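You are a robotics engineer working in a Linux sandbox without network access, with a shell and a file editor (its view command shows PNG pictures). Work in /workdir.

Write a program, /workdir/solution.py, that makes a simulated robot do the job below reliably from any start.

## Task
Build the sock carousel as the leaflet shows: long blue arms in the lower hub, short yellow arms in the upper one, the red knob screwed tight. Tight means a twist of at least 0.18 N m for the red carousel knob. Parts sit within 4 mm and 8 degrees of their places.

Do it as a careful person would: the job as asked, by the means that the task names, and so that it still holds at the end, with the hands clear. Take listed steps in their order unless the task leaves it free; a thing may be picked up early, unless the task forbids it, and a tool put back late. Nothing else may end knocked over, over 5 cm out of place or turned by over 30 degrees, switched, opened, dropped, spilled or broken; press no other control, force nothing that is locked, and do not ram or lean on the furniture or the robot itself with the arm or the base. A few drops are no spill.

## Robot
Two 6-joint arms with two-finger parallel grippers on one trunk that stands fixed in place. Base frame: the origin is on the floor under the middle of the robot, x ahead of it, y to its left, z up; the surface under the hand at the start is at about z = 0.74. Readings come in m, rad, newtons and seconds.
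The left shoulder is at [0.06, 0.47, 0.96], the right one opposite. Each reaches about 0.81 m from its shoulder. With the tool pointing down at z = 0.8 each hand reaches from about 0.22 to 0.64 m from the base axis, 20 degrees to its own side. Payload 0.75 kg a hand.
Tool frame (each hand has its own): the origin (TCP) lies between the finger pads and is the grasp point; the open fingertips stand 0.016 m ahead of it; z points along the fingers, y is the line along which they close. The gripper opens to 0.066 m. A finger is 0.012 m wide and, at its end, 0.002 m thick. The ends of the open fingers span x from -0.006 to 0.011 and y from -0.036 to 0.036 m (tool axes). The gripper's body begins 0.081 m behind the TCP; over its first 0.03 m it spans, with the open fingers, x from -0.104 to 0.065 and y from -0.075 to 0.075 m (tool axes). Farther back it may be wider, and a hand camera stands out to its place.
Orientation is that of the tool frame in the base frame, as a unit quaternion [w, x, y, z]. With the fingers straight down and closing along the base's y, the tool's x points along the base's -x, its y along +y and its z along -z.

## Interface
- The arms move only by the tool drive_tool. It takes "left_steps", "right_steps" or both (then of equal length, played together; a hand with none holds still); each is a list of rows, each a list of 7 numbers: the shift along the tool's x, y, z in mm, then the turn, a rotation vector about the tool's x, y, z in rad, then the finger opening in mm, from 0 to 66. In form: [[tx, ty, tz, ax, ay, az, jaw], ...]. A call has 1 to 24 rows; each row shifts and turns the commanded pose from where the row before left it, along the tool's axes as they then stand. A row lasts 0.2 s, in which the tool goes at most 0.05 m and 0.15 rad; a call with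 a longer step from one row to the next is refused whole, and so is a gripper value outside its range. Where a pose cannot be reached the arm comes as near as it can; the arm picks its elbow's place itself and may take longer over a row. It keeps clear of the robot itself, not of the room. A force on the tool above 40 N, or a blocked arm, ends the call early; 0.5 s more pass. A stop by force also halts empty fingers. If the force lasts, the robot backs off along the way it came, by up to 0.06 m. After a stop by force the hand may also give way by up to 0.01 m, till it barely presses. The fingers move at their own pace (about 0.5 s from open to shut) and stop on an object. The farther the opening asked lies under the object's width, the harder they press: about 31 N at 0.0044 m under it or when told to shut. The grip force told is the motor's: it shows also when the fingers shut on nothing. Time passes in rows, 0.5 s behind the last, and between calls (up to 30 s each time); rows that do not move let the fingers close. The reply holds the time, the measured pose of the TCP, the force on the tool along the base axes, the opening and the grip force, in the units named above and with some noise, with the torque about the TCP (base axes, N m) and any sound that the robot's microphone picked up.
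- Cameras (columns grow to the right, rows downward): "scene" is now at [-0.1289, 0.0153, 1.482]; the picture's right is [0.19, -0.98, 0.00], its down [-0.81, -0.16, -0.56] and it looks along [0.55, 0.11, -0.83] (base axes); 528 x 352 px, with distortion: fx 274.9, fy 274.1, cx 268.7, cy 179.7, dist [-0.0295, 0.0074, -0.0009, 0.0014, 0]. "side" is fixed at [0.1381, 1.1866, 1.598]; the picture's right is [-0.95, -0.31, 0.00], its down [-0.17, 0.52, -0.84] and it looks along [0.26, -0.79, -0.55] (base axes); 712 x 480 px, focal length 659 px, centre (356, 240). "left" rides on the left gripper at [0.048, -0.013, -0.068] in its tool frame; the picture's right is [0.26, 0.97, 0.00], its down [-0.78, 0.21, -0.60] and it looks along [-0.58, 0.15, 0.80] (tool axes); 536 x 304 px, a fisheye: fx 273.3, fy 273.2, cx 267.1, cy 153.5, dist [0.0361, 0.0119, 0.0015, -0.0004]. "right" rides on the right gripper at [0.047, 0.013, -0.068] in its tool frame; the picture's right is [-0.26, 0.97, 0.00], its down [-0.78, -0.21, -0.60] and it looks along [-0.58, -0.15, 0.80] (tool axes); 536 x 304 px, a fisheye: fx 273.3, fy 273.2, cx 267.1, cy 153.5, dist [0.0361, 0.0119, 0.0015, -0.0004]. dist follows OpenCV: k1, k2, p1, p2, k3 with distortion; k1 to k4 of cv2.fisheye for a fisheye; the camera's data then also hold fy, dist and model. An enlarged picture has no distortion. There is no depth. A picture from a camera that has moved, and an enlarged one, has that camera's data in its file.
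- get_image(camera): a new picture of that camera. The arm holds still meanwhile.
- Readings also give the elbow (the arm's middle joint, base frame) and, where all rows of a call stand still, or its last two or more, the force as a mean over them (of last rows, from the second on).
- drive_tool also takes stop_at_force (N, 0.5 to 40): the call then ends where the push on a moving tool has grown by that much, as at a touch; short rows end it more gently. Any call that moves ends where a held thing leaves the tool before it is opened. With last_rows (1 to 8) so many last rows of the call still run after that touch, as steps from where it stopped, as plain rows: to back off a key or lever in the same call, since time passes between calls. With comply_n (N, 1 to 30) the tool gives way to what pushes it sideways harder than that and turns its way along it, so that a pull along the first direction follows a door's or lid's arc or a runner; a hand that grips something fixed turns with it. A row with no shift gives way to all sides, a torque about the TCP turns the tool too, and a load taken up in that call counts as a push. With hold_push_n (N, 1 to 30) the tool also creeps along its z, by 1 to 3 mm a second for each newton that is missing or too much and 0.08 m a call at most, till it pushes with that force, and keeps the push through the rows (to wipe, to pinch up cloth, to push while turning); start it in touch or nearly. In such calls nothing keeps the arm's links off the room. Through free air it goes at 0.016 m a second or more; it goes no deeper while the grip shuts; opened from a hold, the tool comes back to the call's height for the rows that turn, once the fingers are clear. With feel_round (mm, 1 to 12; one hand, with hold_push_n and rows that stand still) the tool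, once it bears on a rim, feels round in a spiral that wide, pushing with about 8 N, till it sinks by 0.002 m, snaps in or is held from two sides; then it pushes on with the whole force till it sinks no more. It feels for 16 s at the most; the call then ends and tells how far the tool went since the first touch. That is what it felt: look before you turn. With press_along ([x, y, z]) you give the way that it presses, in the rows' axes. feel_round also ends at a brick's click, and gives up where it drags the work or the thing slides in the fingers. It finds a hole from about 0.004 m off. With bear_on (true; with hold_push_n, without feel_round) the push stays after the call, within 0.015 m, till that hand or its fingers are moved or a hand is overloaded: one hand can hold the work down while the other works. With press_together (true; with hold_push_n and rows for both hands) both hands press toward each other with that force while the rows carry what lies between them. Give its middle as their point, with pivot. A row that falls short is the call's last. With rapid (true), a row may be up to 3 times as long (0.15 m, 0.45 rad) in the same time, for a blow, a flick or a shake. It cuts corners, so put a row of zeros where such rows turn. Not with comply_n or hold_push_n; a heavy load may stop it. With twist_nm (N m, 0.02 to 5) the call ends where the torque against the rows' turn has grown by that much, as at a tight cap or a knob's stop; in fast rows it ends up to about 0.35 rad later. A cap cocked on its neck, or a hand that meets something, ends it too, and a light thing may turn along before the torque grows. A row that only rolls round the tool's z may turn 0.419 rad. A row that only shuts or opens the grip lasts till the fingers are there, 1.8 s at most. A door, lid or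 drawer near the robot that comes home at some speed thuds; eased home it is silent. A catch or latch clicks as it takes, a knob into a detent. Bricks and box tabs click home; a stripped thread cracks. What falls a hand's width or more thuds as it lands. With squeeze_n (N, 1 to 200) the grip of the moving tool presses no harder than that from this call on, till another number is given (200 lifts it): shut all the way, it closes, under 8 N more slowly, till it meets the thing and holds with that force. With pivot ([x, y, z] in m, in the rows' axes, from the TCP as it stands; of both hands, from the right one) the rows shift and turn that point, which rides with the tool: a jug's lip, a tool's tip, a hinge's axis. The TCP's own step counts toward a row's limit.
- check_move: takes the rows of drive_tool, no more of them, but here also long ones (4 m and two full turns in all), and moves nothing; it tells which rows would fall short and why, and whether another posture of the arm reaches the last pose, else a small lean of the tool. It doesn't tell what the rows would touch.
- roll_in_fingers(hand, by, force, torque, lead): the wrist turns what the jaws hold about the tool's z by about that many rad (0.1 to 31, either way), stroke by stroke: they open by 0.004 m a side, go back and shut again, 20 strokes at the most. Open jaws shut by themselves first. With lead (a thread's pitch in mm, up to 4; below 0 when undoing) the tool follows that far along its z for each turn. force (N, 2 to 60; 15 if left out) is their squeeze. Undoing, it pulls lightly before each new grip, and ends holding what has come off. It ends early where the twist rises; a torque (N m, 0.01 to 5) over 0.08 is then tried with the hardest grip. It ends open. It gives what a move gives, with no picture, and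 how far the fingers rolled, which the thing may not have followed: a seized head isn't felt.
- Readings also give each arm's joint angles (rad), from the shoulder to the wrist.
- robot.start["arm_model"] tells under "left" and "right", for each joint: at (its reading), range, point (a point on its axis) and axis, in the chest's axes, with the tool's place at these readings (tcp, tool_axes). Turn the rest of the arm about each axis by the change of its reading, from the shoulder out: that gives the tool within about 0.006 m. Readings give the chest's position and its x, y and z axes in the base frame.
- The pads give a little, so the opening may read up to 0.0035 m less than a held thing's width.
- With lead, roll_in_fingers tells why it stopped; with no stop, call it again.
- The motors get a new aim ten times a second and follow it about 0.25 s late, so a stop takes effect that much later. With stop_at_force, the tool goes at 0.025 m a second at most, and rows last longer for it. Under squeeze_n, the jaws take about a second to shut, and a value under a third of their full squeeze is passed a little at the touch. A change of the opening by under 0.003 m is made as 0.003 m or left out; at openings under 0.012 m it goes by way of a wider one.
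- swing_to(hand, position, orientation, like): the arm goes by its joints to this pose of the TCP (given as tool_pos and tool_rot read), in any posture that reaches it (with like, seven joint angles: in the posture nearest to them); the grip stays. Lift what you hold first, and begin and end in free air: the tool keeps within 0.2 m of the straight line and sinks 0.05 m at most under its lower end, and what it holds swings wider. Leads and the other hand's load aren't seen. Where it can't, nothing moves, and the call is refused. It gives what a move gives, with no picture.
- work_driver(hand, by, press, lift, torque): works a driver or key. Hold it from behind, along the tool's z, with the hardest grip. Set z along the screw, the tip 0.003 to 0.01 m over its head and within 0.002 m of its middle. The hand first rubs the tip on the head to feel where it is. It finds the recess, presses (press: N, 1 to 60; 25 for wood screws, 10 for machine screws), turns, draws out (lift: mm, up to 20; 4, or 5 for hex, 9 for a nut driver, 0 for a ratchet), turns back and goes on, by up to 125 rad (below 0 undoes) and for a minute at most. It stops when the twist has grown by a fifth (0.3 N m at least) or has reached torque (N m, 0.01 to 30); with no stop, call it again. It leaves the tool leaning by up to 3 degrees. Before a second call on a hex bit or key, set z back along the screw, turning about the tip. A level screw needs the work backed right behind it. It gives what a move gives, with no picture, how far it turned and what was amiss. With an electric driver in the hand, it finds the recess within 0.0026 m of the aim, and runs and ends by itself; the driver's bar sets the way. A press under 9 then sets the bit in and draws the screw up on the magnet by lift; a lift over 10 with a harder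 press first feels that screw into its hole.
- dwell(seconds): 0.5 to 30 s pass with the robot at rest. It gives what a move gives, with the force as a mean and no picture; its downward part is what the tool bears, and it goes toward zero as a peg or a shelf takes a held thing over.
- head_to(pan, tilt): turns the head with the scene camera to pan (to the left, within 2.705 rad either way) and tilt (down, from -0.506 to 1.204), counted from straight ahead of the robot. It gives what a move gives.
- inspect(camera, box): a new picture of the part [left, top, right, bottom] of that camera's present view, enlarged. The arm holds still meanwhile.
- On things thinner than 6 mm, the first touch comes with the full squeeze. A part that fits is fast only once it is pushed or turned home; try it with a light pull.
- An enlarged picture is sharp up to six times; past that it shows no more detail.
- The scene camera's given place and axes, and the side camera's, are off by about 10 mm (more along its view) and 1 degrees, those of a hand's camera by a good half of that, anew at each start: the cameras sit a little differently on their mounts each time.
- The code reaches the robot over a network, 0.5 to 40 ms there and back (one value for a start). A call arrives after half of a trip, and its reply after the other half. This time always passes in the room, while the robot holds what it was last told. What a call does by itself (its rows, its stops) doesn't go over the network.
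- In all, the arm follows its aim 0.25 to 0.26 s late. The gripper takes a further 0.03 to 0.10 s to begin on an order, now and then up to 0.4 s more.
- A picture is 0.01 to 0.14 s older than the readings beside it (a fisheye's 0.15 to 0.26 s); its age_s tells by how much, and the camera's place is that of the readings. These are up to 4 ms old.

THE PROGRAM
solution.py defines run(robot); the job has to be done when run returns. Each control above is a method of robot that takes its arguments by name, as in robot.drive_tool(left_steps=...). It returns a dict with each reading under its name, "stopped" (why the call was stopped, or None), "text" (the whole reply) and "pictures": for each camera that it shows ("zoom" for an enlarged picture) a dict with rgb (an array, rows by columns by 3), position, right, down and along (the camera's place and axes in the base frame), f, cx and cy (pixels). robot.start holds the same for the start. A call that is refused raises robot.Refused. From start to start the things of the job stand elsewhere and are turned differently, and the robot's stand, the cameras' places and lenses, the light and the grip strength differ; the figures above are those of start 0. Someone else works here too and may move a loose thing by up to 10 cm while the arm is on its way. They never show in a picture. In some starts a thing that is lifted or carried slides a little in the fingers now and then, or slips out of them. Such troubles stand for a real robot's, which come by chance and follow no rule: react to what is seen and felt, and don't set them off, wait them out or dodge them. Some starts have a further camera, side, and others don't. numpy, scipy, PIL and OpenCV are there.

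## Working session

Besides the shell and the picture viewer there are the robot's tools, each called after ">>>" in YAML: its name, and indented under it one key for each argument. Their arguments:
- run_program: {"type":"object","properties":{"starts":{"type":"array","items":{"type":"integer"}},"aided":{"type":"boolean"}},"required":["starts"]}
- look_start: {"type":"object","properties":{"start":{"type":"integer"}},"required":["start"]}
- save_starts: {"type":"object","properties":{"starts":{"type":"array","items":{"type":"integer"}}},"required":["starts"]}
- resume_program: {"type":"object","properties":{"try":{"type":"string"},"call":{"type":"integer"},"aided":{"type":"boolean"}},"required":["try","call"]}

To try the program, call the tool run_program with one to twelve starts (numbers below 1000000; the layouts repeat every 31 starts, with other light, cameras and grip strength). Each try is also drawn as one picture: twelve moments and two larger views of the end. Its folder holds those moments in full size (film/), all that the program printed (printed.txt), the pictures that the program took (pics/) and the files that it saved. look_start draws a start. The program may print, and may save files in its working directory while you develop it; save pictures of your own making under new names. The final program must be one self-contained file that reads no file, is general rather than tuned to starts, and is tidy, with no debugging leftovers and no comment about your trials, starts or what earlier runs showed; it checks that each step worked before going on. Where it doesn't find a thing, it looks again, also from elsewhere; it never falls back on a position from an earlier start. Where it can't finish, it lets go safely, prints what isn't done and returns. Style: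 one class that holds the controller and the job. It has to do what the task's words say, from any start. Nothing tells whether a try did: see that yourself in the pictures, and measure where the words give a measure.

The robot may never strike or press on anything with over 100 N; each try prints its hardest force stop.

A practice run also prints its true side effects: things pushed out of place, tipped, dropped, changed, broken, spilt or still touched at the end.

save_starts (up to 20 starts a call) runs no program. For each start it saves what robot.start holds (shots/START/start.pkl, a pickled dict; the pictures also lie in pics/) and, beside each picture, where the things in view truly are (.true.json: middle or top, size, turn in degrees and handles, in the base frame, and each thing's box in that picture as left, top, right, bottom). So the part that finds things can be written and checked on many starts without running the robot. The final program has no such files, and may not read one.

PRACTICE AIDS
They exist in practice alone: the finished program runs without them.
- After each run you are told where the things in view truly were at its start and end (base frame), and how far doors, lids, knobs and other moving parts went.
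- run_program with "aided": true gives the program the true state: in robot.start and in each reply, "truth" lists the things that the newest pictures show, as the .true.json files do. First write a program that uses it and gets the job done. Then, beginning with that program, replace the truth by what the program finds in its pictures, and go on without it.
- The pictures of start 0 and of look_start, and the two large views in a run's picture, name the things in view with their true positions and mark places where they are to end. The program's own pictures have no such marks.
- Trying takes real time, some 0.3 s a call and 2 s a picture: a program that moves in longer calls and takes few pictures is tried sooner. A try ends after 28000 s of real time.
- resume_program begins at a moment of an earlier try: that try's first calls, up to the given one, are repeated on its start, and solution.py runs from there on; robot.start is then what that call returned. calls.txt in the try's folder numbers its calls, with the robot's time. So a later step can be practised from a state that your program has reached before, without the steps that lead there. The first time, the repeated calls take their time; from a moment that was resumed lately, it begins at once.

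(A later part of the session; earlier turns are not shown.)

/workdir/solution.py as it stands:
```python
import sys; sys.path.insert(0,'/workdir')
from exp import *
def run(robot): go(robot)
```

```bash
cd /workdir && ls && wc -l src/*.py && cat build.sh stub.sh && ls runs | tail -5
```

```text
__pycache__
armfits.pkl
brief.sh
build.sh
cal0.pkl
cal2.pkl
cal5.pkl
core.py
dev.py
dry.py
e1.py
e2.py
e3.py
ed.py
exp.py
hubfits.pkl
lib0.py
mont.py
old
pics
runs
sc.py
shots
solution.py
src
start0
stub.sh
t1.py
t10.py
t11.py
t12.py
t13.py
t14.py
t15.py
t16.py
t17.py
t18.py
t19.py
t2.py
t20.py
t21.py
t22.py
t3.py
t4.py
t5.py
t6.py
t7.py
t8.py
t9.py
tru.py
v
vis0.py
   190 src/10_geometry.py
    63 src/20_shapes.py
   159 src/25_models.py
   256 src/30_vision.py
    20 src/32_mosaic.py
   138 src/35_search.py
   300 src/40_motion.py
    81 src/50_looking.py
    66 src/55_calibrating.py
   191 src/60_finding.py
   286 src/70_handling.py
   399 src/75_placing.py
   204 src/80_arms.py
    92 src/90_job.py
  2445 total
#!/bin/sh
cd /workdir; cat src/*.py > core.py; python3 -c "import core"
#!/bin/sh
printf "import sys; sys.path.insert(0,'/workdir')\nfrom exp import *\ndef run(robot): %s\n" "$1" > /workdir/solution.py
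cd /tmp && python3 -c "import runpy; runpy.run_path('/workdir/solution.py')['run']" && cat /workdir/solution.py
024_start43
024_start44
024_start45
025_start2
026_start2
```

```bash
cd /workdir && cat src/10_geometry.py src/20_shapes.py src/25_models.py
```

```text
"""Builds the sock carousel.  Lengths are in mm, poses are 4 x 4 matrices in the base frame."""
import functools
import itertools
from types import SimpleNamespace

import cv2
import numpy as np
from numpy.linalg import inv, norm
from scipy.linalg import block_diag
from scipy.sparse.csgraph import dijkstra
from scipy.spatial import ConvexHull, cKDTree
from scipy.spatial.distance import cdist
from scipy.spatial.transform import Rotation

UP = np.array([0.0, 0.0, 1.0])
# A colour is a wedge: rows of weights for log(R/G), log(G/B) and the light thrown back by wood, and an offset.
COLOURS = {"blue": [(-1, -1, 0.7, -0.15), (0, -2, 1, 0.05)], "yellow": [(-2, 1, 0, -0.1), (0, 1.5, 0, -0.4)],
           "teal": [(-1, 0, 0.3, -0.15), (0, 2, 0, 0.4)], "red": [(1, -1, 0, -0.15), (1.5, 0, 0, -0.45)],
           "wood": [(1, 1, 0, -0.25)]}
EDGE_KINDS = ("rim", "dark", "edge")


class Record(SimpleNamespace):
    __eq__, __ne__, __hash__ = object.__eq__, object.__ne__, object.__hash__


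# ---------------------------------------------------------------------------- poses

def frame(place=(0, 0, 0), turn=(0, 0, 0)):
    """A pose from a place and a rotation vector or matrix."""
    pose = np.eye(4)
    pose[:3, 3] = place
    pose[:3, :3] = turn if np.ndim(turn) == 2 else cv2.Rodrigues(np.array(turn, float))[0]
    return pose


def at(x=0.0, y=0.0, z=0.0):
    pose = np.eye(4)
    pose[:3, 3] = x, y, z
    return pose


def about(axis, degrees):
    pose, c, s = np.eye(4), np.cos(np.radians(degrees)), np.sin(np.radians(degrees))
    i, j = (axis + 1) % 3, (axis + 2) % 3
    pose[i, i], pose[i, j], pose[j, i], pose[j, j] = c, -s, s, c
    return pose


def rx(degrees):
    return about(0, degrees)


def ry(degrees):
    return about(1, degrees)


def rz(degrees):
    return about(2, degrees)


def carry(pose, points):
    return np.asarray(points, float) @ pose[:3, :3].T + pose[:3, 3]


def unit(vector):
    return np.asarray(vector) / (norm(vector) + 1e-12)


def rotvec(pose):
    return Rotation.from_matrix(pose[:3, :3]).as_rotvec()


def gap(a, b):
    """Shift and rotation vector from pose a to pose b, in a's axes."""
    step = inv(a) @ b
    return np.r_[step[:3, 3], rotvec(step)]


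def nudge(pose, step):
    return pose @ frame(step[:3], step[3:])


def adjoint(relative):
    """Turns a small step of one frame into that of a frame which is fixed to it."""
    back = relative[:3, :3].T
    return np.block([[back, back @ np.cross(relative[:3, 3], np.eye(3))], [np.zeros((3, 3)), back]])


def between(a, b, share):
    return nudge(a, gap(a, b) * share)


def heading(vector):
    return np.degrees(np.arctan2(vector[1], vector[0]))


def wrap(degrees, period=360):
    return (degrees + period / 2) % period - period / 2


def angle(a, b):
    return np.degrees(np.arccos(np.clip(unit(a) @ unit(b), -1, 1)))


def swing_onto(a, b):
    """The least rotation that takes direction a to direction b."""
    return frame(turn=unit(np.cross(a, b)) * np.radians(angle(a, b)))


def placed(pose, place):
    return frame(place, pose[:3, :3])


# ---------------------------------------------------------------------------- kinematics

def links(hand, q):
    """Frames at the shoulder, the elbow, the wrist and the TCP for six joint angles in degrees."""
    shoulder = at(*hand.shoulder) @ rz(q[0]) @ ry(q[1])
    elbow = shoulder @ at(z=hand.upper) @ ry(q[2])
    wrist = elbow @ at(z=hand.fore) @ rz(q[3]) @ ry(q[4])
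    return shoulder, elbow, wrist, wrist @ at(z=hand.tool) @ rz(q[5])


def forward(hand, q):
    return links(hand, q)[3]


def jacobian(hand, q):
    """Motion of the tool, as gap() gives it, for a degree of each joint."""
    shoulder, elbow, wrist, tool = links(hand, q)
    axes = np.array([UP, shoulder[:3, 1], elbow[:3, 1], elbow[:3, 2], wrist[:3, 1], wrist[:3, 2]])
    pivots = np.array([shoulder, shoulder, elbow, wrist, wrist, wrist])[:, :3, 3]
    shifts = np.cross(axes, tool[:3, 3] - pivots)
    return np.radians(np.c_[shifts @ tool[:3, :3], axes @ tool[:3, :3]].T)


def joint_step(hand, q, step, damping=0.02):
    """The small joint motion that best makes a step of the tool; stays small near a singularity."""
    scale = np.array([1, 1, 1, 60, 60, 60])
    motion = jacobian(hand, q) * scale[:, None]
    return np.linalg.solve(motion.T @ motion + damping ** 2 * np.eye(6), motion.T @ (step * scale))


def postures(hand, pose):
    """The elbow-up joint angles that give a tool pose, whatever the joints' ranges."""
    wrist = pose[:3, 3] - hand.tool * pose[:3, 2] - hand.shoulder
    bend = (wrist @ wrist - hand.upper ** 2 - hand.fore ** 2) / (2 * hand.upper * hand.fore)
    if abs(bend) >= 1:
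        return []
    bend = np.arccos(bend)
    lean = np.arctan2(norm(wrist[:2]), wrist[2]) - np.arctan2(
        hand.fore * np.sin(bend), hand.upper + hand.fore * np.cos(bend))
    base = [heading(wrist), np.degrees(lean), np.degrees(bend)]
    rest = (rz(base[0]) @ ry(base[1] + base[2]))[:3, :3].T @ pose[:3, :3]
    found = []
    for roll in heading(rest[:, 2]), wrap(heading(rest[:, 2]) + 180):
        level = rz(-roll)[:3, :3] @ rest
        found.append(np.r_[base, roll, heading(level[[2, 0], 2]), heading(level[1, [1, 0]])])
    return found


def inverse(hand, pose, spare=4):
    """The posture within the joints' ranges that has the forearm least rolled, or None."""
    good = [q for q in postures(hand, pose)
            if (q > hand.low + spare).all() and (q < hand.high - spare).all() and abs(q[3]) < 115]
    return min(good, key=lambda q: abs(q[3]), default=None)


def hand_from(model, chest):
    """The arm's dimensions, and how its readings map to the joint angles used here."""
    moving = [0, 1, 3, 4, 5, 6]
    points = (np.array(model["point"]) + chest) * 1000
    tool = frame((np.array(model["tcp"]) + chest) * 1000,
                 Rotation.from_matrix(np.transpose(model["tool_axes"])).as_matrix())
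    hand = Record(shoulder=points[1], upper=norm(points[3] - points[1]), moving=moving,
                 fore=norm(points[5] - points[3]), tool=norm(tool[:3, 3] - points[5]))
    q = min(postures(hand, tool), key=lambda q: abs(q[3]))
    axes = tool[:3, :3] @ jacobian(hand, q)[3:]
    hand.sign = np.sign((axes.T * np.array(model["axis"])[moving]).sum(1))
    hand.zero = q - hand.sign * np.degrees(model["at"])[moving]
    ends = hand.zero[:, None] + hand.sign[:, None] * np.degrees(model["range"])[moving]
    hand.low, hand.high = ends.min(1), ends.max(1)
    hand.low[2] = 16
    return hand


def tool_reading(reply, name):
    return frame(np.array(reply[name + "_tool_pos"]) * 1000,
                 Rotation.from_quat(np.roll(reply[name + "_tool_rot"], -1)).as_matrix())


# ---------------------------------------------------------------------------- shapes

def ring(radius, z, sides=40):
    turns = np.arange(sides) * 2 * np.pi / sides
    return np.c_[radius * np.cos(turns), radius * np.sin(turns), np.full(sides, z)]


def lathe(*profile):
    return np.vstack([ring(radius, z) for radius, z in profile])


def block(xs, ys, zs):
    return np.array(list(itertools.product(xs, ys, zs)), float)


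def solid(corners):
    """A convex body: its corners, its faces as half-spaces and a ball round it."""
    hull = ConvexHull(corners)
    faces = hull.equations[np.unique(hull.equations.round(3), axis=0, return_index=True)[1]]
    middle = (corners.min(0) + corners.max(0)) / 2
    return Record(corners=corners, faces=faces, middle=middle, radius=norm(corners - middle, axis=1).max(),
                  low=corners.min(0), high=corners.max(0), triangles=corners[hull.simplices])


def skin(solids, pitch=4.0):
    """Points about a pitch apart on the surfaces of convex bodies."""
    points = []
    for triangle in np.vstack([piece.triangles for piece in solids]):
        n = int(norm(triangle - np.roll(triangle, 1, 0), axis=1).max() / pitch * 1.5) + 1
        i, j = np.nonzero(np.add.outer(np.arange(n + 1), np.arange(n + 1)) <= n)
        points.append(np.c_[i, j, n - i - j] @ triangle / n)
    points = np.vstack(points)
    points = points[np.argsort(-norm(points - points.mean(0), axis=1))]
    return points[np.unique((points / pitch).round(), axis=0, return_index=True)[1]]


def shape(kind, colour, pieces, marks=(), extras=(), rough=0.1, **more):
    """A thing's model: the convex pieces whose outline shows, marks on its top and bottom, and further pieces."""
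    solids = [solid(corners) for corners in (*pieces, *extras)]
    corners = np.vstack([piece.corners for piece in solids])
    middle = (corners.min(0) + corners.max(0)) / 2
    return Record(kind=kind, colour=colour, shown=len(pieces), solids=solids, marks=list(marks), corners=corners,
                  points=skin(solids), key=skin(solids[:len(pieces)], 12), middle=middle, radius=norm(corners - middle, axis=1).max(),
                  height=corners[:, 2].max(), rough=rough, **more)


def pierced(piece, eye, points, reach):
    """Which rays from the eye through the points meet a convex body within a share of their length."""
    start = piece.faces[:, :3] @ eye + piece.faces[:, 3]
    rate = (points - eye) @ piece.faces[:, :3].T
    cross = -start / np.where(np.abs(rate) < 1e-9, 1e-9, rate)
    enter, leave = np.where(rate < 0, cross, 0).max(1), np.where(rate >= 0, cross, np.inf).min(1)
    return enter < np.minimum(leave, reach)


def distance(piece, points, limit):
    """About how far the nearest point lies outside a convex body, up to a limit."""
    near = points[((points > piece.low - limit) & (points < piece.high + limit)).all(1)]
    if not len(near):
        return limit
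    return min(limit, (near @ piece.faces[:, :3].T + piece.faces[:, 3]).max(1).min())


def hub_shape(colour):
    slot = np.array([(12.65, -4.27, 24), (24.4, -4.27, 24), (24.4, 4.27, 24), (12.65, 4.27, 24)])
    marks = [(carry(rz(72 * i), slot), "dark") for i in range(5)] + [(ring(5.57, z), "dark") for z in (0, 24)]
    return shape("hub", colour, [lathe((28, 0), (29, 1), (29, 23), (28, 24))], marks)


def arm_shape(colour, end, pegs):
    """The origin is the middle of the tenon's root, x runs out along the bar."""
    bar = np.vstack([block((-5.25, end), (-3.2, 3.2), (0.5, 9)), block((-4.75, end - 0.5), (-3.7, 3.7), (0.5, 9)),
                     block((-4.75, end - 0.5), (-3.2, 3.2), (0, 9.5))])
    tenon = np.vstack([block((-5.45, 5.45), (-3.8, 3.8), (0, -17.6)), block((-3.8, 3.8), (-2.2, 2.2), (-20.3,))])
    return shape("arm", colour, [bar, tenon], extras=[block((x - 4.5, x + 4.5), (-3.3, 3.3), (-23, 0)) for x in pegs], end=end)


def board_shape(dowels):
    """A board with its rack of two notched rails, and its dowels."""
    rails = [block((x - 3, x + 3), (-100, 100), (8, 35)) for x in (21, 63)]
    notches = [block((x - 3, x + 3), (y + side - 2, y + side + 2), (35, 42))
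               for x in (21, 63) for y in range(-80, 81, 40) for side in (-7, 7)]
    dowels = [lathe((6, 8), (6, 24)) + (x, y, 0) for x, y in dowels]
    return shape("board", "wood", [block((-130, 130), (-125, 125), (0, 8))], extras=rails + notches + dowels,
                 half=np.array([130, 125]))


SHAPES = {
    "foot": shape("foot", None, [lathe((75, 0), (75, 11), (14, 20)), lathe((4.95, 20), (4.95, 224.4)),
                                 lathe((3.9, 224.4), (3.9, 235.6)), lathe((3.1, 235.6), (3.1, 238))]),
    "post": shape("post", None, [lathe((12, 0), (12, 75))],
                  [(ring(radius, z), kind) for radius, kind in ((12, "edge"), (6.5, "dark")) for z in (0, 75)]),
    "blue hub": hub_shape("blue"),
    "blue arm": arm_shape("blue", 121.7, (46, 80, 114)),
    "spool": shape("spool", None, [lathe((27, 10.7), (27, 13.5)), lathe((11.5, 13.5), (11.5, 56))],
                   [(ring(11.5, 56), "edge"), (ring(5.6, 56), "dark")], [lathe((11.5, 0), (11.5, 10.7))]),
    "yellow hub": hub_shape("yellow"),
    "yellow arm": arm_shape("yellow", 87.8, (46, 80)),
    "cover": shape("cover", "teal", [lathe((28, 10.7), (28, 18.8), (22.3, 23), (11, 26)), lathe((11.5, 0), (11.5, 10.7))],
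                   [(ring(5.6, 26), "dark")]),
    "knob": shape("knob", "red", [lathe((9.4, 0), (9.4, 14)), lathe((14.2, 14), (14.2, 25.8), (9.7, 28))], rough=0.6),
    "canopy": shape("canopy", None, [lathe((156, 96), (156, 129)), lathe((107, 176), (107, 209))]),
    "left board": board_shape([(-75, -16)]),
    "right board": board_shape([(-75, 89), (-75, -89)]),
}
HOLDS = {"foot": (10, (60, 90)), "post": (24, (60, 45)), "hub": (58, (14, 17)), "spool": (23, (42, 34)),
         "cover": (56, (15,)), "knob": (29, (20,))}
SIDE_TILTS = {"post": 90, "hub": 90, "spool": 110, "cover": 30, "knob": 72}
SEATS = {"foot": 0, "post": 20, "blue hub": 95, "spool": 119, "yellow hub": 175, "cover": 199, "knob": 225}
PARTS = {"left": ["blue hub", "knob", "post"] + ["blue arm"] * 5,
         "right": ["yellow hub", "cover", "spool"] + ["yellow arm"] * 5}

FINGER = np.vstack([block((-4, 9), (0.5, 3), (16,)), block((-32, 32), (0.5, 26), (-60, -81))])
FINGERS = [solid(FINGER), solid(FINGER * (1, -1, 1))]
HAND_BODY = [solid(block((-35, 35), (-75, 75), (-81, -125))), solid(block((-35, 35), (-35, 35), (-125, -200))),
             solid(block((-104, -30), (-24, 24), (-81, -140))), solid(block((25, 65), (-28, 28), (-54, -90)))]
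HAND_POINTS, FINGER_POINTS = skin(HAND_BODY, 10), skin(FINGERS[:1], 6)
LOW_CORNERS = np.vstack([block((-4, 9), (-10, 10), (16,)), *(piece.corners for piece in HAND_BODY)])
FOREARM_POINTS = np.vstack([ring(45, z, 12) for z in range(0, 331, 15)])
FOREARM = solid(np.vstack([ring(35, 0, 8), ring(35, 330, 8)]))
LEAFLET_ROOM = block((410,), range(-290, 291, 10), range(0, 301, 10))
BODY_ROOM, WRIST_RADIUS = 4, 50
TABLE, STAND_FRONT, STAND_TOP, BOARD_TOP = 740.0, 215, 835.0, 8
SLOT_RADIUS, ROD_TOP, RAIL_TOP, TENON = 18.5, 238, 35, 20.3
KNOB_GRIP, STROKE, PITCH, TWIST, ATTEMPTS = 27, 330, 1.25, 0.3, 8
TABLE_VIEW = block((260, 780), (-520, 640), (TABLE, TABLE + 60))


def finger_poses(tool, jaw):
    return tool @ at(y=jaw / 2), tool @ at(y=-jaw / 2)


def hand_bodies(jaw, load=None):
    """The convex bodies of a hand and its load: their poses in the tool's frame, and the room each is given."""
    bodies = [(pose, piece, 0) for pose, piece in zip(finger_poses(np.eye(4), jaw), FINGERS)]
    bodies += [(np.eye(4), piece, BODY_ROOM) for piece in HAND_BODY]
    return bodies + [(load.grip, piece, 0) for piece in (load.shape.solids if load else ())]


def hand_points(jaw):
    finger = FINGER_POINTS + (0, jaw / 2, 0)
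    return np.vstack([HAND_POINTS, finger, finger * (1, -1, 1)])


def room_round(bodies, points, limit):
    points = points[norm(points - (0, 0, -80), axis=1) < 220 + limit]
    for pose, piece, pad in bodies:
        limit = min(limit, distance(piece, carry(inv(pose), points), limit + pad) - pad)
    return limit


def opening(hand):
    return max(hand.jaw, hand.width)


def friction_band(hand, q):
    """How far a command has to lie from each joint's angle to move it down, and to move it up."""
    _, elbow, wrist, tool = frames = links(hand, q)
    upper, fore, tip = np.diff([pose[:3, 3] for pose in frames], axis=0) @ rz(q[0])[:3, 0] / 1000
    twist, bend = np.cross(UP, tool[:3, 2]) @ np.c_[elbow[:3, 2], wrist[:3, 1]]
    down = [-0.13, -0.25 - 4.5 * upper - 4.7 * fore - 2.3 * tip, -0.14 - 2 * fore - 0.4 * tip, -0.16, -0.18, -0.1]
    up = [0.13, 0.16 - 1.9 * upper - fore - tip, 0.29 - 0.9 * fore - 0.6 * tip, 0.15, 0.29, 0.1]
    return np.array([down, up]) - (0, 0, 0, 0.5 * twist, 0.15 * bend, 0)


def strain(q):
    """How awkward a posture is for fine work."""
    return abs(q[3]) / 8 + max(abs(q[4]) - 60, 0) / 3 + max(25 - abs(q[4]), 0) + max(45 - q[2], 0) / 2


def slot_pose(hub_pose, k):
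    return hub_pose @ rz(72 * k) @ at(SLOT_RADIUS, 0, 24)


def arm_grasps(end):
    """Ways to hold an arm across its bar, or edgewise by a peg; a skewed one squares up as the jaws shut."""
    found = []

    def add(x, z, side, lean, turn, offsets, width, skews):
        square = at(x, 0, z) @ side @ ry(180 + lean) @ rz(turn)
        for offset, skew in itertools.product(offsets, skews):
            found.append(Record(tool=at(x, 0, z) @ rx(skew) @ at(-x, 0, -z) @ square @ at(*offset), width=width,
                                grip=inv(square @ at(*offset)), middle=np.array([x, 0, z]), across=square[:3, 1],
                                style=(x, z, lean, turn, side.tobytes()), cost=abs(skew) + abs(offset[1]) / 2 + 5 * (z < 0)))

    for x, lean, turn in itertools.product((14, 22, 30, 38, 46, 54, 63, 72, 85, 100), range(-60, 61, 15), (0, 180)):
        add(x, 4.7, rx(0), lean, turn, [(-2, 0, -11), (-2, 0, -5)], 7.5, (0, -20, 20, -35, 35))
    for lean, turn, roll in itertools.product(range(-45, 46, 15), (0, 180), (90, -90, 180)):
        back = 16 - (2.5 - 6.5 * abs(np.sin(np.radians(lean)))) / np.cos(np.radians(lean))
        offsets = [(-2.5, shift, -back) for shift in (0, -4, 4)]
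        for x in 22, 29, 63, 97:
            add(x, 4.7, rx(roll), lean, turn, offsets, 7.5 if roll == 180 else 9.5, (0, -20, 20))
        for x, width in ((0, 10.9), (46, 9), (80, 9)) if roll != 180 else ():
            add(x, -11, rx(roll) @ rz(90), lean, turn, offsets[:1], width, (0,))
    return [grasp for grasp in found if grasp.middle[0] < end - 6]


def round_grasps(kind):
    """Ways to hold a round part across its axis; the steepest leans are for one that lies upside down."""
    (width, heights), found = HOLDS[kind], []
    leans = (0, 15, 25, 32, 40, 50, 62, 70, 80, 90, 115, 140, 165, 180, -15, -30, -65)
    for height, lean, back, bearing in itertools.product(heights, leans, (6, 11), range(0, 360, 15)):
        tool = at(z=height) @ rz(bearing) @ ry(180 - lean) @ at(*((0, 0, -back - 2) if kind == "knob" else (-2, 0, -back)))
        found.append(Record(tool=tool, width=width, grip=inv(tool), middle=height * UP, across=None,
                            style=(height, lean, back), cost=back - 6))
    return found


@functools.cache
def grasps(name):
    """Ways to hold a thing: the tool's pose in the thing's frame, and the thing's middle and width between the pads."""
    model = SHAPES[name]
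    return arm_grasps(model.end) if model.kind == "arm" else round_grasps(model.kind)


def gripped(relative, grasp):
    """A thing's pose in the tool's frame once the jaws have centred it and squared it up."""
    across = unit(relative[1, :3] * (1, 1, 0)) if grasp.across is None else grasp.across
    square = swing_onto(relative[:3, :3] @ across, np.array([0, 1, 0])) @ placed(relative, 0)
    return at(*carry(relative, grasp.middle) * (1, 0, 1)) @ square @ at(*-grasp.middle)
```

```bash
cd /workdir && cat src/30_vision.py src/32_mosaic.py src/35_search.py
```

```text
# ---------------------------------------------------------------------------- pictures

def shot_from(picture, pose):
    rgb = picture["rgb"].astype(np.float32)
    logs = np.log(cv2.GaussianBlur(rgb, (0, 0), 0.8) + 6)
    return Record(rgb=rgb, logs=logs, f=picture["f"], centre=np.array([picture["cx"], picture["cy"]]) - 0.5,
                  size=np.array(rgb.shape[1::-1]), pose=pose, layers={}, screens=[], doubt=(0.6, 0.15))


def camera_pose(picture):
    axes = np.transpose([picture["right"], picture["down"], picture["along"]])
    return frame(np.array(picture["position"]) * 1000, Rotation.from_matrix(axes).as_matrix())


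def layer(shot, name, blur=0):
    """How far each pixel has a colour (0 to 1), is "tinted", "light" or "white", or its log colour (None)."""
    if (name, blur) not in shot.layers:
        if blur:
            image = cv2.GaussianBlur(layer(shot, name), (0, 0), blur)
        elif name is None:
            image = shot.logs
        elif name == "light":
            image = shot.logs.mean(2)
        elif name == "white":
            image = shot.logs.min(2)
        elif name == "tinted":
            image = np.clip((np.ptp(shot.logs, axis=2) - 0.35) / 0.2, 0, 1)
        else:
            warmth = cv2.blur(np.clip(shot.logs[..., 0] - shot.logs[..., 2], 0, 0.7), (int(0.15 * shot.f),) * 2)
            sides = [shot.logs @ np.float32((a, b - a, -b)) + c * warmth + offset for a, b, c, offset in COLOURS[name]]
            image = np.clip(np.min(sides, 0) / 0.5, 0, 1)
        shot.layers[name, blur] = image
    return shot.layers[name, blur]


def pixels(shot, points):
    local = carry(inv(shot.pose), points)
    return local[..., :2] / np.maximum(local[..., 2:], 1) * shot.f + shot.centre


def inside(shot, spots, margin=4):
    return ((spots > margin) & (spots < shot.size - 1 - margin)).all(-1)


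def sample(image, spots):
    spots = spots.astype(np.float32)
    return cv2.remap(image, spots[..., 0], spots[..., 1], cv2.INTER_LINEAR, borderMode=cv2.BORDER_REPLICATE)


def covered(eye, points, screens, colour=None):
    """Which points are hidden by screens, or stand before a screen of their own colour."""
    hidden = np.zeros(len(points), bool)
    rays = (points - eye) / norm(points - eye, axis=1)[:, None]
    middles = np.reshape([pose[:3, :3] @ piece.middle + pose[:3, 3] - eye for pose, piece, _ in screens], (-1, 3))
    close = (middles @ rays.T) ** 2 > ((middles ** 2).sum(1) - [piece.radius ** 2 for _, piece, _ in screens])[:, None]
    for k in np.flatnonzero(close.any(1)):
        (pose, piece, tint), near = screens[k], close[k] & ~hidden
        hidden[near] = pierced(piece, (eye - pose[:3, 3]) @ pose[:3, :3], (points[near] - pose[:3, 3]) @ pose[:3, :3],
                               np.inf if colour and tint == colour else 0.998)
    return hidden


def screens_of(things):
    return [(thing.pose, piece, thing.shape.colour if k < thing.shape.shown else None)
            for thing in things for k, piece in enumerate(thing.shape.solids)]


def outline(thing, shot, others=(), pitch=6):
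    """Points in a thing's frame on its visible edges, their outward normals in the picture, and their kinds."""
    model, eye = thing.shape, shot.pose[:3, 3]
    lines = [(piece.corners, "rim") for piece in model.solids[:model.shown]]
    level = carry(inv(thing.pose), eye)[2]
    lines += [(corners, kind) for corners, kind in model.marks if (level > corners[0, 2] + 5 if corners[0, 2] else level < -5)]
    found = []
    for k, (corners, kind) in enumerate(lines):
        spots = np.clip(pixels(shot, carry(thing.pose, corners)), -5000, 5000)
        first = cv2.convexHull(spots.astype(np.float32), returnPoints=False)[:, 0]
        second = np.roll(first, -1)
        sides = spots[second] - spots[first]
        lengths = norm(sides, axis=1) + 1e-9
        along = np.arange(pitch / 2, lengths.sum(), pitch)
        side = np.searchsorted(np.cumsum(lengths), along)
        share = 1 - (np.cumsum(lengths)[side] - along) / lengths[side]
        points = corners[first[side]] + share[:, None] * (corners[second[side]] - corners[first[side]])
        normals = (sides[:, ::-1] * (1, -1) / lengths[:, None])[side]
        found.append(np.c_[points, normals, np.full(len(side), EDGE_KINDS.index(kind)), np.full(len(side), k)])
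    found = np.vstack(found)
    found = found[inside(shot, pixels(shot, carry(thing.pose, found[:, :3])))]
    world = carry(thing.pose, found[:, :3])
    depth = (world - eye) @ shot.pose[:3, 2]
    beside = world + found[:, 3:5] @ shot.pose[:3, :2].T * (2.5 * depth / shot.f)[:, None]
    beside += (eye - world) * (0.7 / depth)[:, None]
    screens, rim = screens_of([thing, *others]) + shot.screens, found[:, 5] == 0
    hidden = np.zeros(len(found), bool)
    hidden[rim] = covered(eye, beside[rim], screens, model.colour)
    hidden[~rim] = covered(eye, beside[~rim], screens)
    found = found[~hidden]
    return Record(points=found[:, :3], normals=found[:, 3:5], kinds=found[:, 5], line=found[:, 6])


def contrast(shot, colour, kinds, step, blur=0):
    """How well the step from outside to inside fits each edge point's kind, from -1 to 1."""
    def of_kind(kind):
        if kind == "dark":
            return np.clip(-step(layer(shot, "light", blur)) / 0.6, -1, 1)
        if kind == "rim" and colour:
            return step(layer(shot, colour, blur))
        return np.minimum(norm(step(layer(shot, None, blur)), axis=-1) / 0.5, 1)

    return sum((kinds == k)[:, None] * of_kind(kind) for k, kind in enumerate(EDGE_KINDS) if k in kinds)


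def find_edges(thing, shot, edge, reach):
    """The picture's edges within a reach of pixels across an outline, and their weights."""
    spots = pixels(shot, carry(thing.pose, edge.points))
    shifts = np.arange(-reach - 3, reach + 3.1, 0.5)
    probes = spots[:, None] + shifts[:, None] * edge.normals[:, None]

    def step(image):
        row = sample(image, probes)
        return (row[:, :-8] + row[:, 1:-7] + row[:, 2:-6] - row[:, 6:-2] - row[:, 7:-1] - row[:, 8:]) / 3

    fitting = np.maximum(contrast(shot, thing.shape.colour, edge.kinds, step) - 0.03, 0)
    strength = np.sqrt(fitting * norm(step(shot.rgb), axis=-1) / 150)
    shifts, each = shifts[4:-4], np.arange(len(spots))
    best = np.argmax((strength * np.exp(-0.5 * (shifts / reach) ** 2))[:, 1:-1], 1) + 1
    before, peak, after = strength[each, best - 1], strength[each, best], strength[each, best + 1]
    shift = shifts[best] + np.clip(0.25 * (before - after) / np.minimum(before - 2 * peak + after, -1e-6), -0.5, 0.5)
    return spots + shift[:, None] * edge.normals, np.clip((peak - 0.03) / 0.15, 0, 1)


def edge_terms(thing, shot, edge, hits):
    """How far the outline lies from the found edges, and how it moves with the thing and with the camera."""
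    relative = inv(shot.pose) @ thing.pose
    local = carry(relative, edge.points)
    miss = ((hits - local[:, :2] / local[:, 2:] * shot.f - shot.centre) * edge.normals).sum(1)
    slope = np.c_[edge.normals, -(edge.normals * local[:, :2]).sum(1) / local[:, 2]] * shot.f / local[:, 2:]
    own = slope @ relative[:3, :3]
    return miss, np.c_[own, np.cross(edge.points, own)], -np.c_[slope, np.cross(local, slope)]


def spread(millimetres, degrees, relative=np.eye(4)):
    """The covariance of a pose, from its doubts along the axes of a frame in which it is the relative pose."""
    lever = adjoint(relative) * np.r_[np.broadcast_to(millimetres, 3), np.radians(np.broadcast_to(degrees, 3))]
    return lever @ lever.T


def fit(things, doubts, shots, reaches=(12, 8, 5, 3, 2, 2)):
    """Moves the things, and the cameras within their doubts, till the outlines lie on the pictures' edges.

    Sets the match of each thing and picture (the share of outline that was found); gives the poses' covariance.
    """
    bodies = [*things, *shots]
    priors = [body.pose for body in bodies]
    stiffness = inv(block_diag(*doubts, *(spread(*shot.doubt) for shot in shots)))
    for reach in reaches:
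        pairs = []
        for (i, thing), (j, shot) in itertools.product(enumerate(things), enumerate(shots, len(things))):
            edge = outline(thing, shot, [other for other in things if other is not thing], 5 + reach / 2)
            rough = thing.shape.rough * shot.f / norm((thing.pose - shot.pose)[:3, 3])
            if len(edge.points):
                pairs.append((i, j, edge, rough, *find_edges(thing, shot, edge, reach + int(rough))))
        for _ in range(3):
            normal, tally = stiffness.copy(), np.zeros((len(bodies), 2))
            pull = stiffness @ np.concatenate([gap(body.pose, prior) for body, prior in zip(bodies, priors)])
            for i, j, edge, rough, hits, weights in pairs:
                miss, *slopes = edge_terms(bodies[i], bodies[j], edge, hits)
                tally[[i, j]] += (weights * (np.abs(miss) < 1.1 + rough)).sum(), len(miss)
                scale = np.hypot(0.4 * reach, rough)
                weights = weights / (1 + (miss / scale) ** 2) ** 2 / (1.25 * scale) ** 2
                slopes, index = np.hstack(slopes), np.r_[6 * i:6 * i + 6, 6 * j:6 * j + 6]
                normal[np.ix_(index, index)] += slopes.T @ (slopes * weights[:, None])
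                pull[index] += slopes.T @ (weights * miss)
            for body, step in zip(bodies, np.linalg.solve(normal, pull).reshape(-1, 6)):
                body.pose = nudge(body.pose, step)
    for body, (found, total) in zip(bodies, tally):
        body.match, body.score = found / max(total, 20), 2 * found - total
    return inv(normal)[:6 * len(things), :6 * len(things)]


def slide(thing, shots, shifts, grain, others=()):
    """For each shift of a thing, how well its outline then fits the pictures, seen at a grain in mm."""
    total, count = np.zeros(len(shifts)), np.zeros(len(shifts))
    for shot in shots:
        size = np.clip(grain * shot.f / norm(carry(thing.pose, thing.shape.middle) - shot.pose[:3, 3]), 1, 16)
        edge = outline(thing, shot, others, max(5, 2 * size))
        if not len(edge.points):
            continue
        spots = pixels(shot, carry(thing.pose, edge.points)[:, None] + shifts)
        across = edge.normals[:, None] * max(size, 1.5)

        def step(image):
            return sample(image, spots - across) - sample(image, spots + across)

        seen = inside(shot, spots, 1)
        total += (contrast(shot, thing.shape.colour, edge.kinds, step, round(size / 2)) * seen).sum(0)
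        count += (0.5 + 0.5 * seen).sum(0)
    return total / np.maximum(count, 10)


def turned(thing, turn):
    """The pose of a thing after a turn about the vertical through its middle."""
    middle = carry(thing.pose, thing.shape.middle)
    return at(*middle) @ rz(turn) @ at(*-middle) @ thing.pose


def best_move(thing, shots, shifts, turns=(0,), others=()):
    """The pose, of all with one of the shifts and turns, in which a thing fits the pictures best."""
    poses = [turned(thing, turn) for turn in turns]
    scores = np.array([slide(Record(shape=thing.shape, pose=pose), shots, shifts, 2, others) for pose in poses])
    turn, shift = np.unravel_index((scores - 0.002 * norm(shifts, axis=1)).argmax(), scores.shape)
    return at(*shifts[shift]) @ poses[turn]


def across(shot, thing, span):
    """Shifts of a thing square to the line of sight."""
    return grid(span, 1.5) @ swing_onto(UP, carry(thing.pose, thing.shape.middle) - shot.pose[:3, 3])[:3, :3].T


def register(things, options, shots, span=12, tie=0.1):
    """Gives things that set of poses, and the cameras those shifts, with which they fit the pictures best.

    The things but the first may lie off their poses, at a cost for each mm.
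    """
    results = []
    for poses in options:
        trial = [Record(shape=thing.shape, pose=pose) for thing, pose in zip(things, poses)]
        total, moves = -0.02 * norm(gap(things[0].pose, poses[0])[3:]), []
        for shot in shots:
            shifts = across(shot, trial[0], span)
            first, *rest = [slide(one, [shot], shifts, 2, [other for other in trial if other is not one]) for one in trial]
            costs = tie * cdist(shifts, shifts)
            scores = first + sum((score - costs).max(1) for score in rest) - 0.003 * norm(shifts, axis=1)
            total, moves = total + scores.max(), moves + [shifts[scores.argmax()]]
        results.append((total, poses, moves))
    _, poses, moves = max(results, key=lambda result: result[0])
    for thing, pose in zip(things, poses):
        thing.pose = pose
    for shot, move in zip(shots, moves):
        shot.pose = at(*-move) @ shot.pose


def grid(span, pitch):
    steps = np.arange(-(span // pitch), span // pitch + 1) * pitch
    return block(steps, steps, (0,))


def boxes_over(spots, size, most, aspect):
    """Boxes within a picture of a size, at most about so many pixels high, that together hold the spots."""
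    low, high = np.clip(spots.min(0), 0, size), np.clip(spots.max(0), 0, size)
    counts = np.maximum(np.ceil((high - low) / (aspect, 1) / most), 1).astype(int)
    half = np.clip((((high - low) / counts + 10) / (aspect, 1)).max(), 60, size[1]) / 2 * np.array([aspect, 1])
    middles = [np.clip(low + (high - low) * (np.array(k) + 0.5) / counts, half, size - half) for k in np.ndindex(*counts)]
    return [[int(value) for value in (*(middle - half), *(middle + half))] for middle in middles]


def stitched(tiles):
    """One picture from enlarged parts of the same view."""
    f = np.mean([tile["f"] for tile in tiles])
    corners = np.array([(np.array([(0, 0), tile["rgb"].shape[1::-1]]) - (tile["cx"], tile["cy"])) * f / tile["f"]
                        for tile in tiles])
    centre = -corners[:, 0].min(0)
    size = tuple((corners[:, 1].max(0) + centre).astype(int).tolist())
    total = np.zeros((size[1], size[0], 4), np.float32)
    for tile in tiles:
        scale, (rows, columns, _) = f / tile["f"], tile["rgb"].shape
        shift = centre - 0.5 - scale * (np.array([tile["cx"], tile["cy"]]) - 0.5)
        weight = np.outer(np.bartlett(rows), np.bartlett(columns))[..., None]
        part = cv2.warpAffine(np.float32(np.dstack([tile["rgb"] * weight, weight])), np.c_[scale * np.eye(2), shift], size)
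        both = (part[..., 3] > 0.005) & (total[..., 3] > 0.005)
        if both.sum() > 200:
            part[..., :3] *= (total[both, :3] / total[both, 3:]).mean(0) / (part[both, :3] / part[both, 3:]).mean(0)
        total += part
    return {**tiles[0], "rgb": total[..., :3] / (total[..., 3:] + 1e-9), "f": f, "cx": centre[0], "cy": centre[1]}


# ---------------------------------------------------------------------------- searching

PLAN = np.dstack([*np.mgrid[250:820:2.0, -620:700:2.0], np.zeros((285, 660))])


def silhouette(shot, screens):
    mask = np.zeros(shot.size[::-1], np.float32)
    for pose, piece, _ in screens:
        corners = carry(pose, piece.corners)
        if carry(inv(shot.pose), corners)[:, 2].min() > 10:
            hull = cv2.convexHull(np.clip(pixels(shot, corners) * 16, -1e5, 1e5).astype(np.int32))
            cv2.fillConvexPoly(mask, hull, 1, shift=4)
    return mask


def unexplained(shot, things):
    """1 where a picture shows neither the robot nor one of the things."""
    mask = (shot.rgb.max(2) > 0) * (1 - silhouette(shot, shot.screens + screens_of(things)))
    return cv2.erode(mask, np.ones((5, 5)), borderValue=0)


def merit(thing, doubt, shots, masks):
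    """Fits a thing, and tells how much of the pictures it then explains."""
    model, shots = thing.shape, [Record(**vars(shot)) for shot in shots]
    fit([thing], [doubt], shots, (10, 7, 5, 3, 2))
    if model.kind in ("board", "foot"):
        return thing.score
    area, tint = 1e-9, 0
    for shot, mask in zip(shots, masks):
        covers = (mask * silhouette(shot, screens_of([thing])[:model.shown])) > 0
        grain = (norm((thing.pose - shot.pose)[:3, 3]) / shot.f) ** 2
        area += covers.sum() * grain
        tint += np.minimum(layer(shot, model.colour or "tinted")[covers], 0.6).sum() * grain
    if model.colour:
        return (tint - 0.15 * area) * thing.match
    wrong = max(tint / area - 0.3, 0) * 3
    thing.match -= wrong
    return thing.score - 500 * wrong


def tenon_shown(arm, shots):
    """How much the pictures speak for (below 0: against) an arm's tenon being where its pose has it."""
    points, colour, total = carry(arm.pose, block((-2, 2), (0,), range(-5, -18, -3))), arm.shape.colour, 0
    for shot in shots:
        spots = pixels(shot, points)
        seen = inside(shot, spots) & (sample(shot.rgb, spots[None])[0].max(1) > 0)
        seen &= ~covered(shot.pose[:3, 3], points, shot.screens + screens_of([arm])[:1], colour)
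        total += (np.minimum(sample(layer(shot, colour), spots[None])[0], 0.5) - 0.25)[seen].sum()
    return total


def same_bar(arm, turn, roll):
    """The pose of an arm whose bar lies in the same place, turned end for end or rolled."""
    bar = at(arm.shape.end / 2 - 2.6, 0, 4.7)
    return arm.pose @ bar @ rz(turn) @ rx(roll) @ inv(bar)


def right_way_round(thing, shots):
    """Of all ways in which an arm with the same bar can lie, the one that the pictures bear out best."""
    if thing.shape.kind != "arm":
        return thing
    trials = [Record(**{**vars(thing), "pose": same_bar(thing, turn, roll)})
              for turn, roll in itertools.product((0, 180), (0, 90, 180, 270))]
    for trial in trials:
        views = [Record(**vars(shot)) for shot in shots]
        fit([trial], [spread(3, (8, 2, 2))], views, (10, 7, 5, 3, 2))
        trial.merit = tenon_shown(trial, views) + 8 * trial.match
    return max(trials, key=lambda trial: trial.merit)


def plan_view(shots, masks, name, z, pale=False):
    """The mean of the pictures' layers as they would look from straight above if all lay at one height."""
    total, count = 0, 0.5
    for shot, mask in zip(shots, masks):
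        spots = pixels(shot, PLAN + z * UP)
        seen, view = sample(mask, spots), sample(layer(shot, name, 1), spots)
        seen *= 1 - sample(layer(shot, "tinted"), spots) * pale
        usual = 0 if name in COLOURS else np.median(view[seen > 0.5])
        total, count = total + seen * (view - usual), count + seen
    return np.float32(total / count)


def stencil(length, width, rounding, rim, turn):
    """A filter for a rounded rectangle against the rim round it."""
    steps = np.arange(-(np.hypot(length, width) // 4 + rim), np.hypot(length, width) // 4 + rim + 1) * 2
    local = np.abs(carry(rz(-turn), block(steps, steps, (0,)))[:, :2]) - (length / 2, width / 2) + rounding
    outside = norm(np.maximum(local, 0), axis=1) + np.minimum(local.max(1), 0) - rounding
    body, ring_round = np.clip(0.5 - outside / 2, 0, 1), np.clip(rim / 2 + 0.5 - np.abs(outside - 1 - rim / 2), 0, 1)
    return np.float32(body / body.sum() - ring_round / ring_round.sum()).reshape(len(steps), -1)


def blobs(shots, masks, sign, region, count):
    """The poses in a region at which the pictures show a sign most clearly."""
    best, poses = np.full(PLAN.shape[:2], -np.inf), np.zeros((*PLAN.shape[:2], 2))
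    filters = [sign.polarity * stencil(*sign.outline, turn) for turn in sign.turns]
    for z in sign.heights:
        view = plan_view(shots, masks, sign.layer, TABLE + z, sign.pale)
        for turn, kernel in zip(sign.turns, filters):
            response = cv2.filter2D(view, -1, kernel)
            poses[response > best] = TABLE + z, turn
            best = np.maximum(best, response)
    best[~region], found = -np.inf, []
    for _ in range(count):
        index = np.unravel_index(best.argmax(), best.shape)
        found.append(at(*PLAN[index][:2], poses[index][0]) @ rz(poses[index][1]))
        best[(np.abs(carry(inv(found[-1]), PLAN)[..., :2]) < np.array(sign.outline[:2]) / 2 + 10).all(-1)] = -np.inf
    return found


def signs(model):
    """What gives a thing away from above, with the poses that it may then have; the usual ones come first."""
    def sign(name, outline, heights, anchor, rests=(np.eye(4),), turns=(0,), polarity=1, count=2, trust=1.0):
        return Record(layer=name, outline=outline, heights=heights, turns=turns, polarity=polarity, count=count, trust=trust,
                      poses=[rest @ at(*-np.array(anchor)) for rest in rests], pale=name == "light" and polarity > 0)

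    if model.kind == "board":
        return [sign("wood", (260, 250, 0, 16), [8], 8 * UP, turns=range(-15, 16, 3), count=1)]
    if model.kind == "foot":
        return [sign("light", (150, 150, 75, 20), [10], 10 * UP, polarity=-1)]
    if model.kind == "arm":
        rests = [rz(turn) @ rx(roll) for turn in (0, 180) for roll in (0, 90, -90, 180)]
        return [sign(model.colour, (model.end + 5, 10, 0, 8), [8, 20, 32, 41], (model.end / 2 - 2.6, 0, 4.7), rests,
                     range(0, 180, 4), count=3)]
    fallen = [ry(180)] + [rz(turn) @ ry(SIDE_TILTS[model.kind]) for turn in range(0, 360, 30)]
    if model.colour:
        width = HOLDS[model.kind][0]
        rests = [rz(turn) for turn in (range(0, 72, 9) if model.kind == "hub" else (0,))]
        return [sign(model.colour, (width, width, width / 2, 10), [20], 16 * UP, rests),
                sign(model.colour, (width, width, width / 2, 10), [20], model.middle, fallen, count=1, trust=0.7)]
    found = [sign("white", (10, 10, 5, 5), model.height + np.array([0, 8]), model.height * UP, polarity=-1, count=3)]
    for name, polarity in ("light", 1), ("tinted", -1):
        if model.kind == "post":
            found.append(sign(name, (75, 22, 0, 10), [12, 20], model.middle, [ry(-90)], range(-90, 90, 10), polarity, 3))
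        else:
            found.append(sign(name, (46, 46, 23, 10), [24], model.middle, fallen, polarity=polarity))
    return found
```

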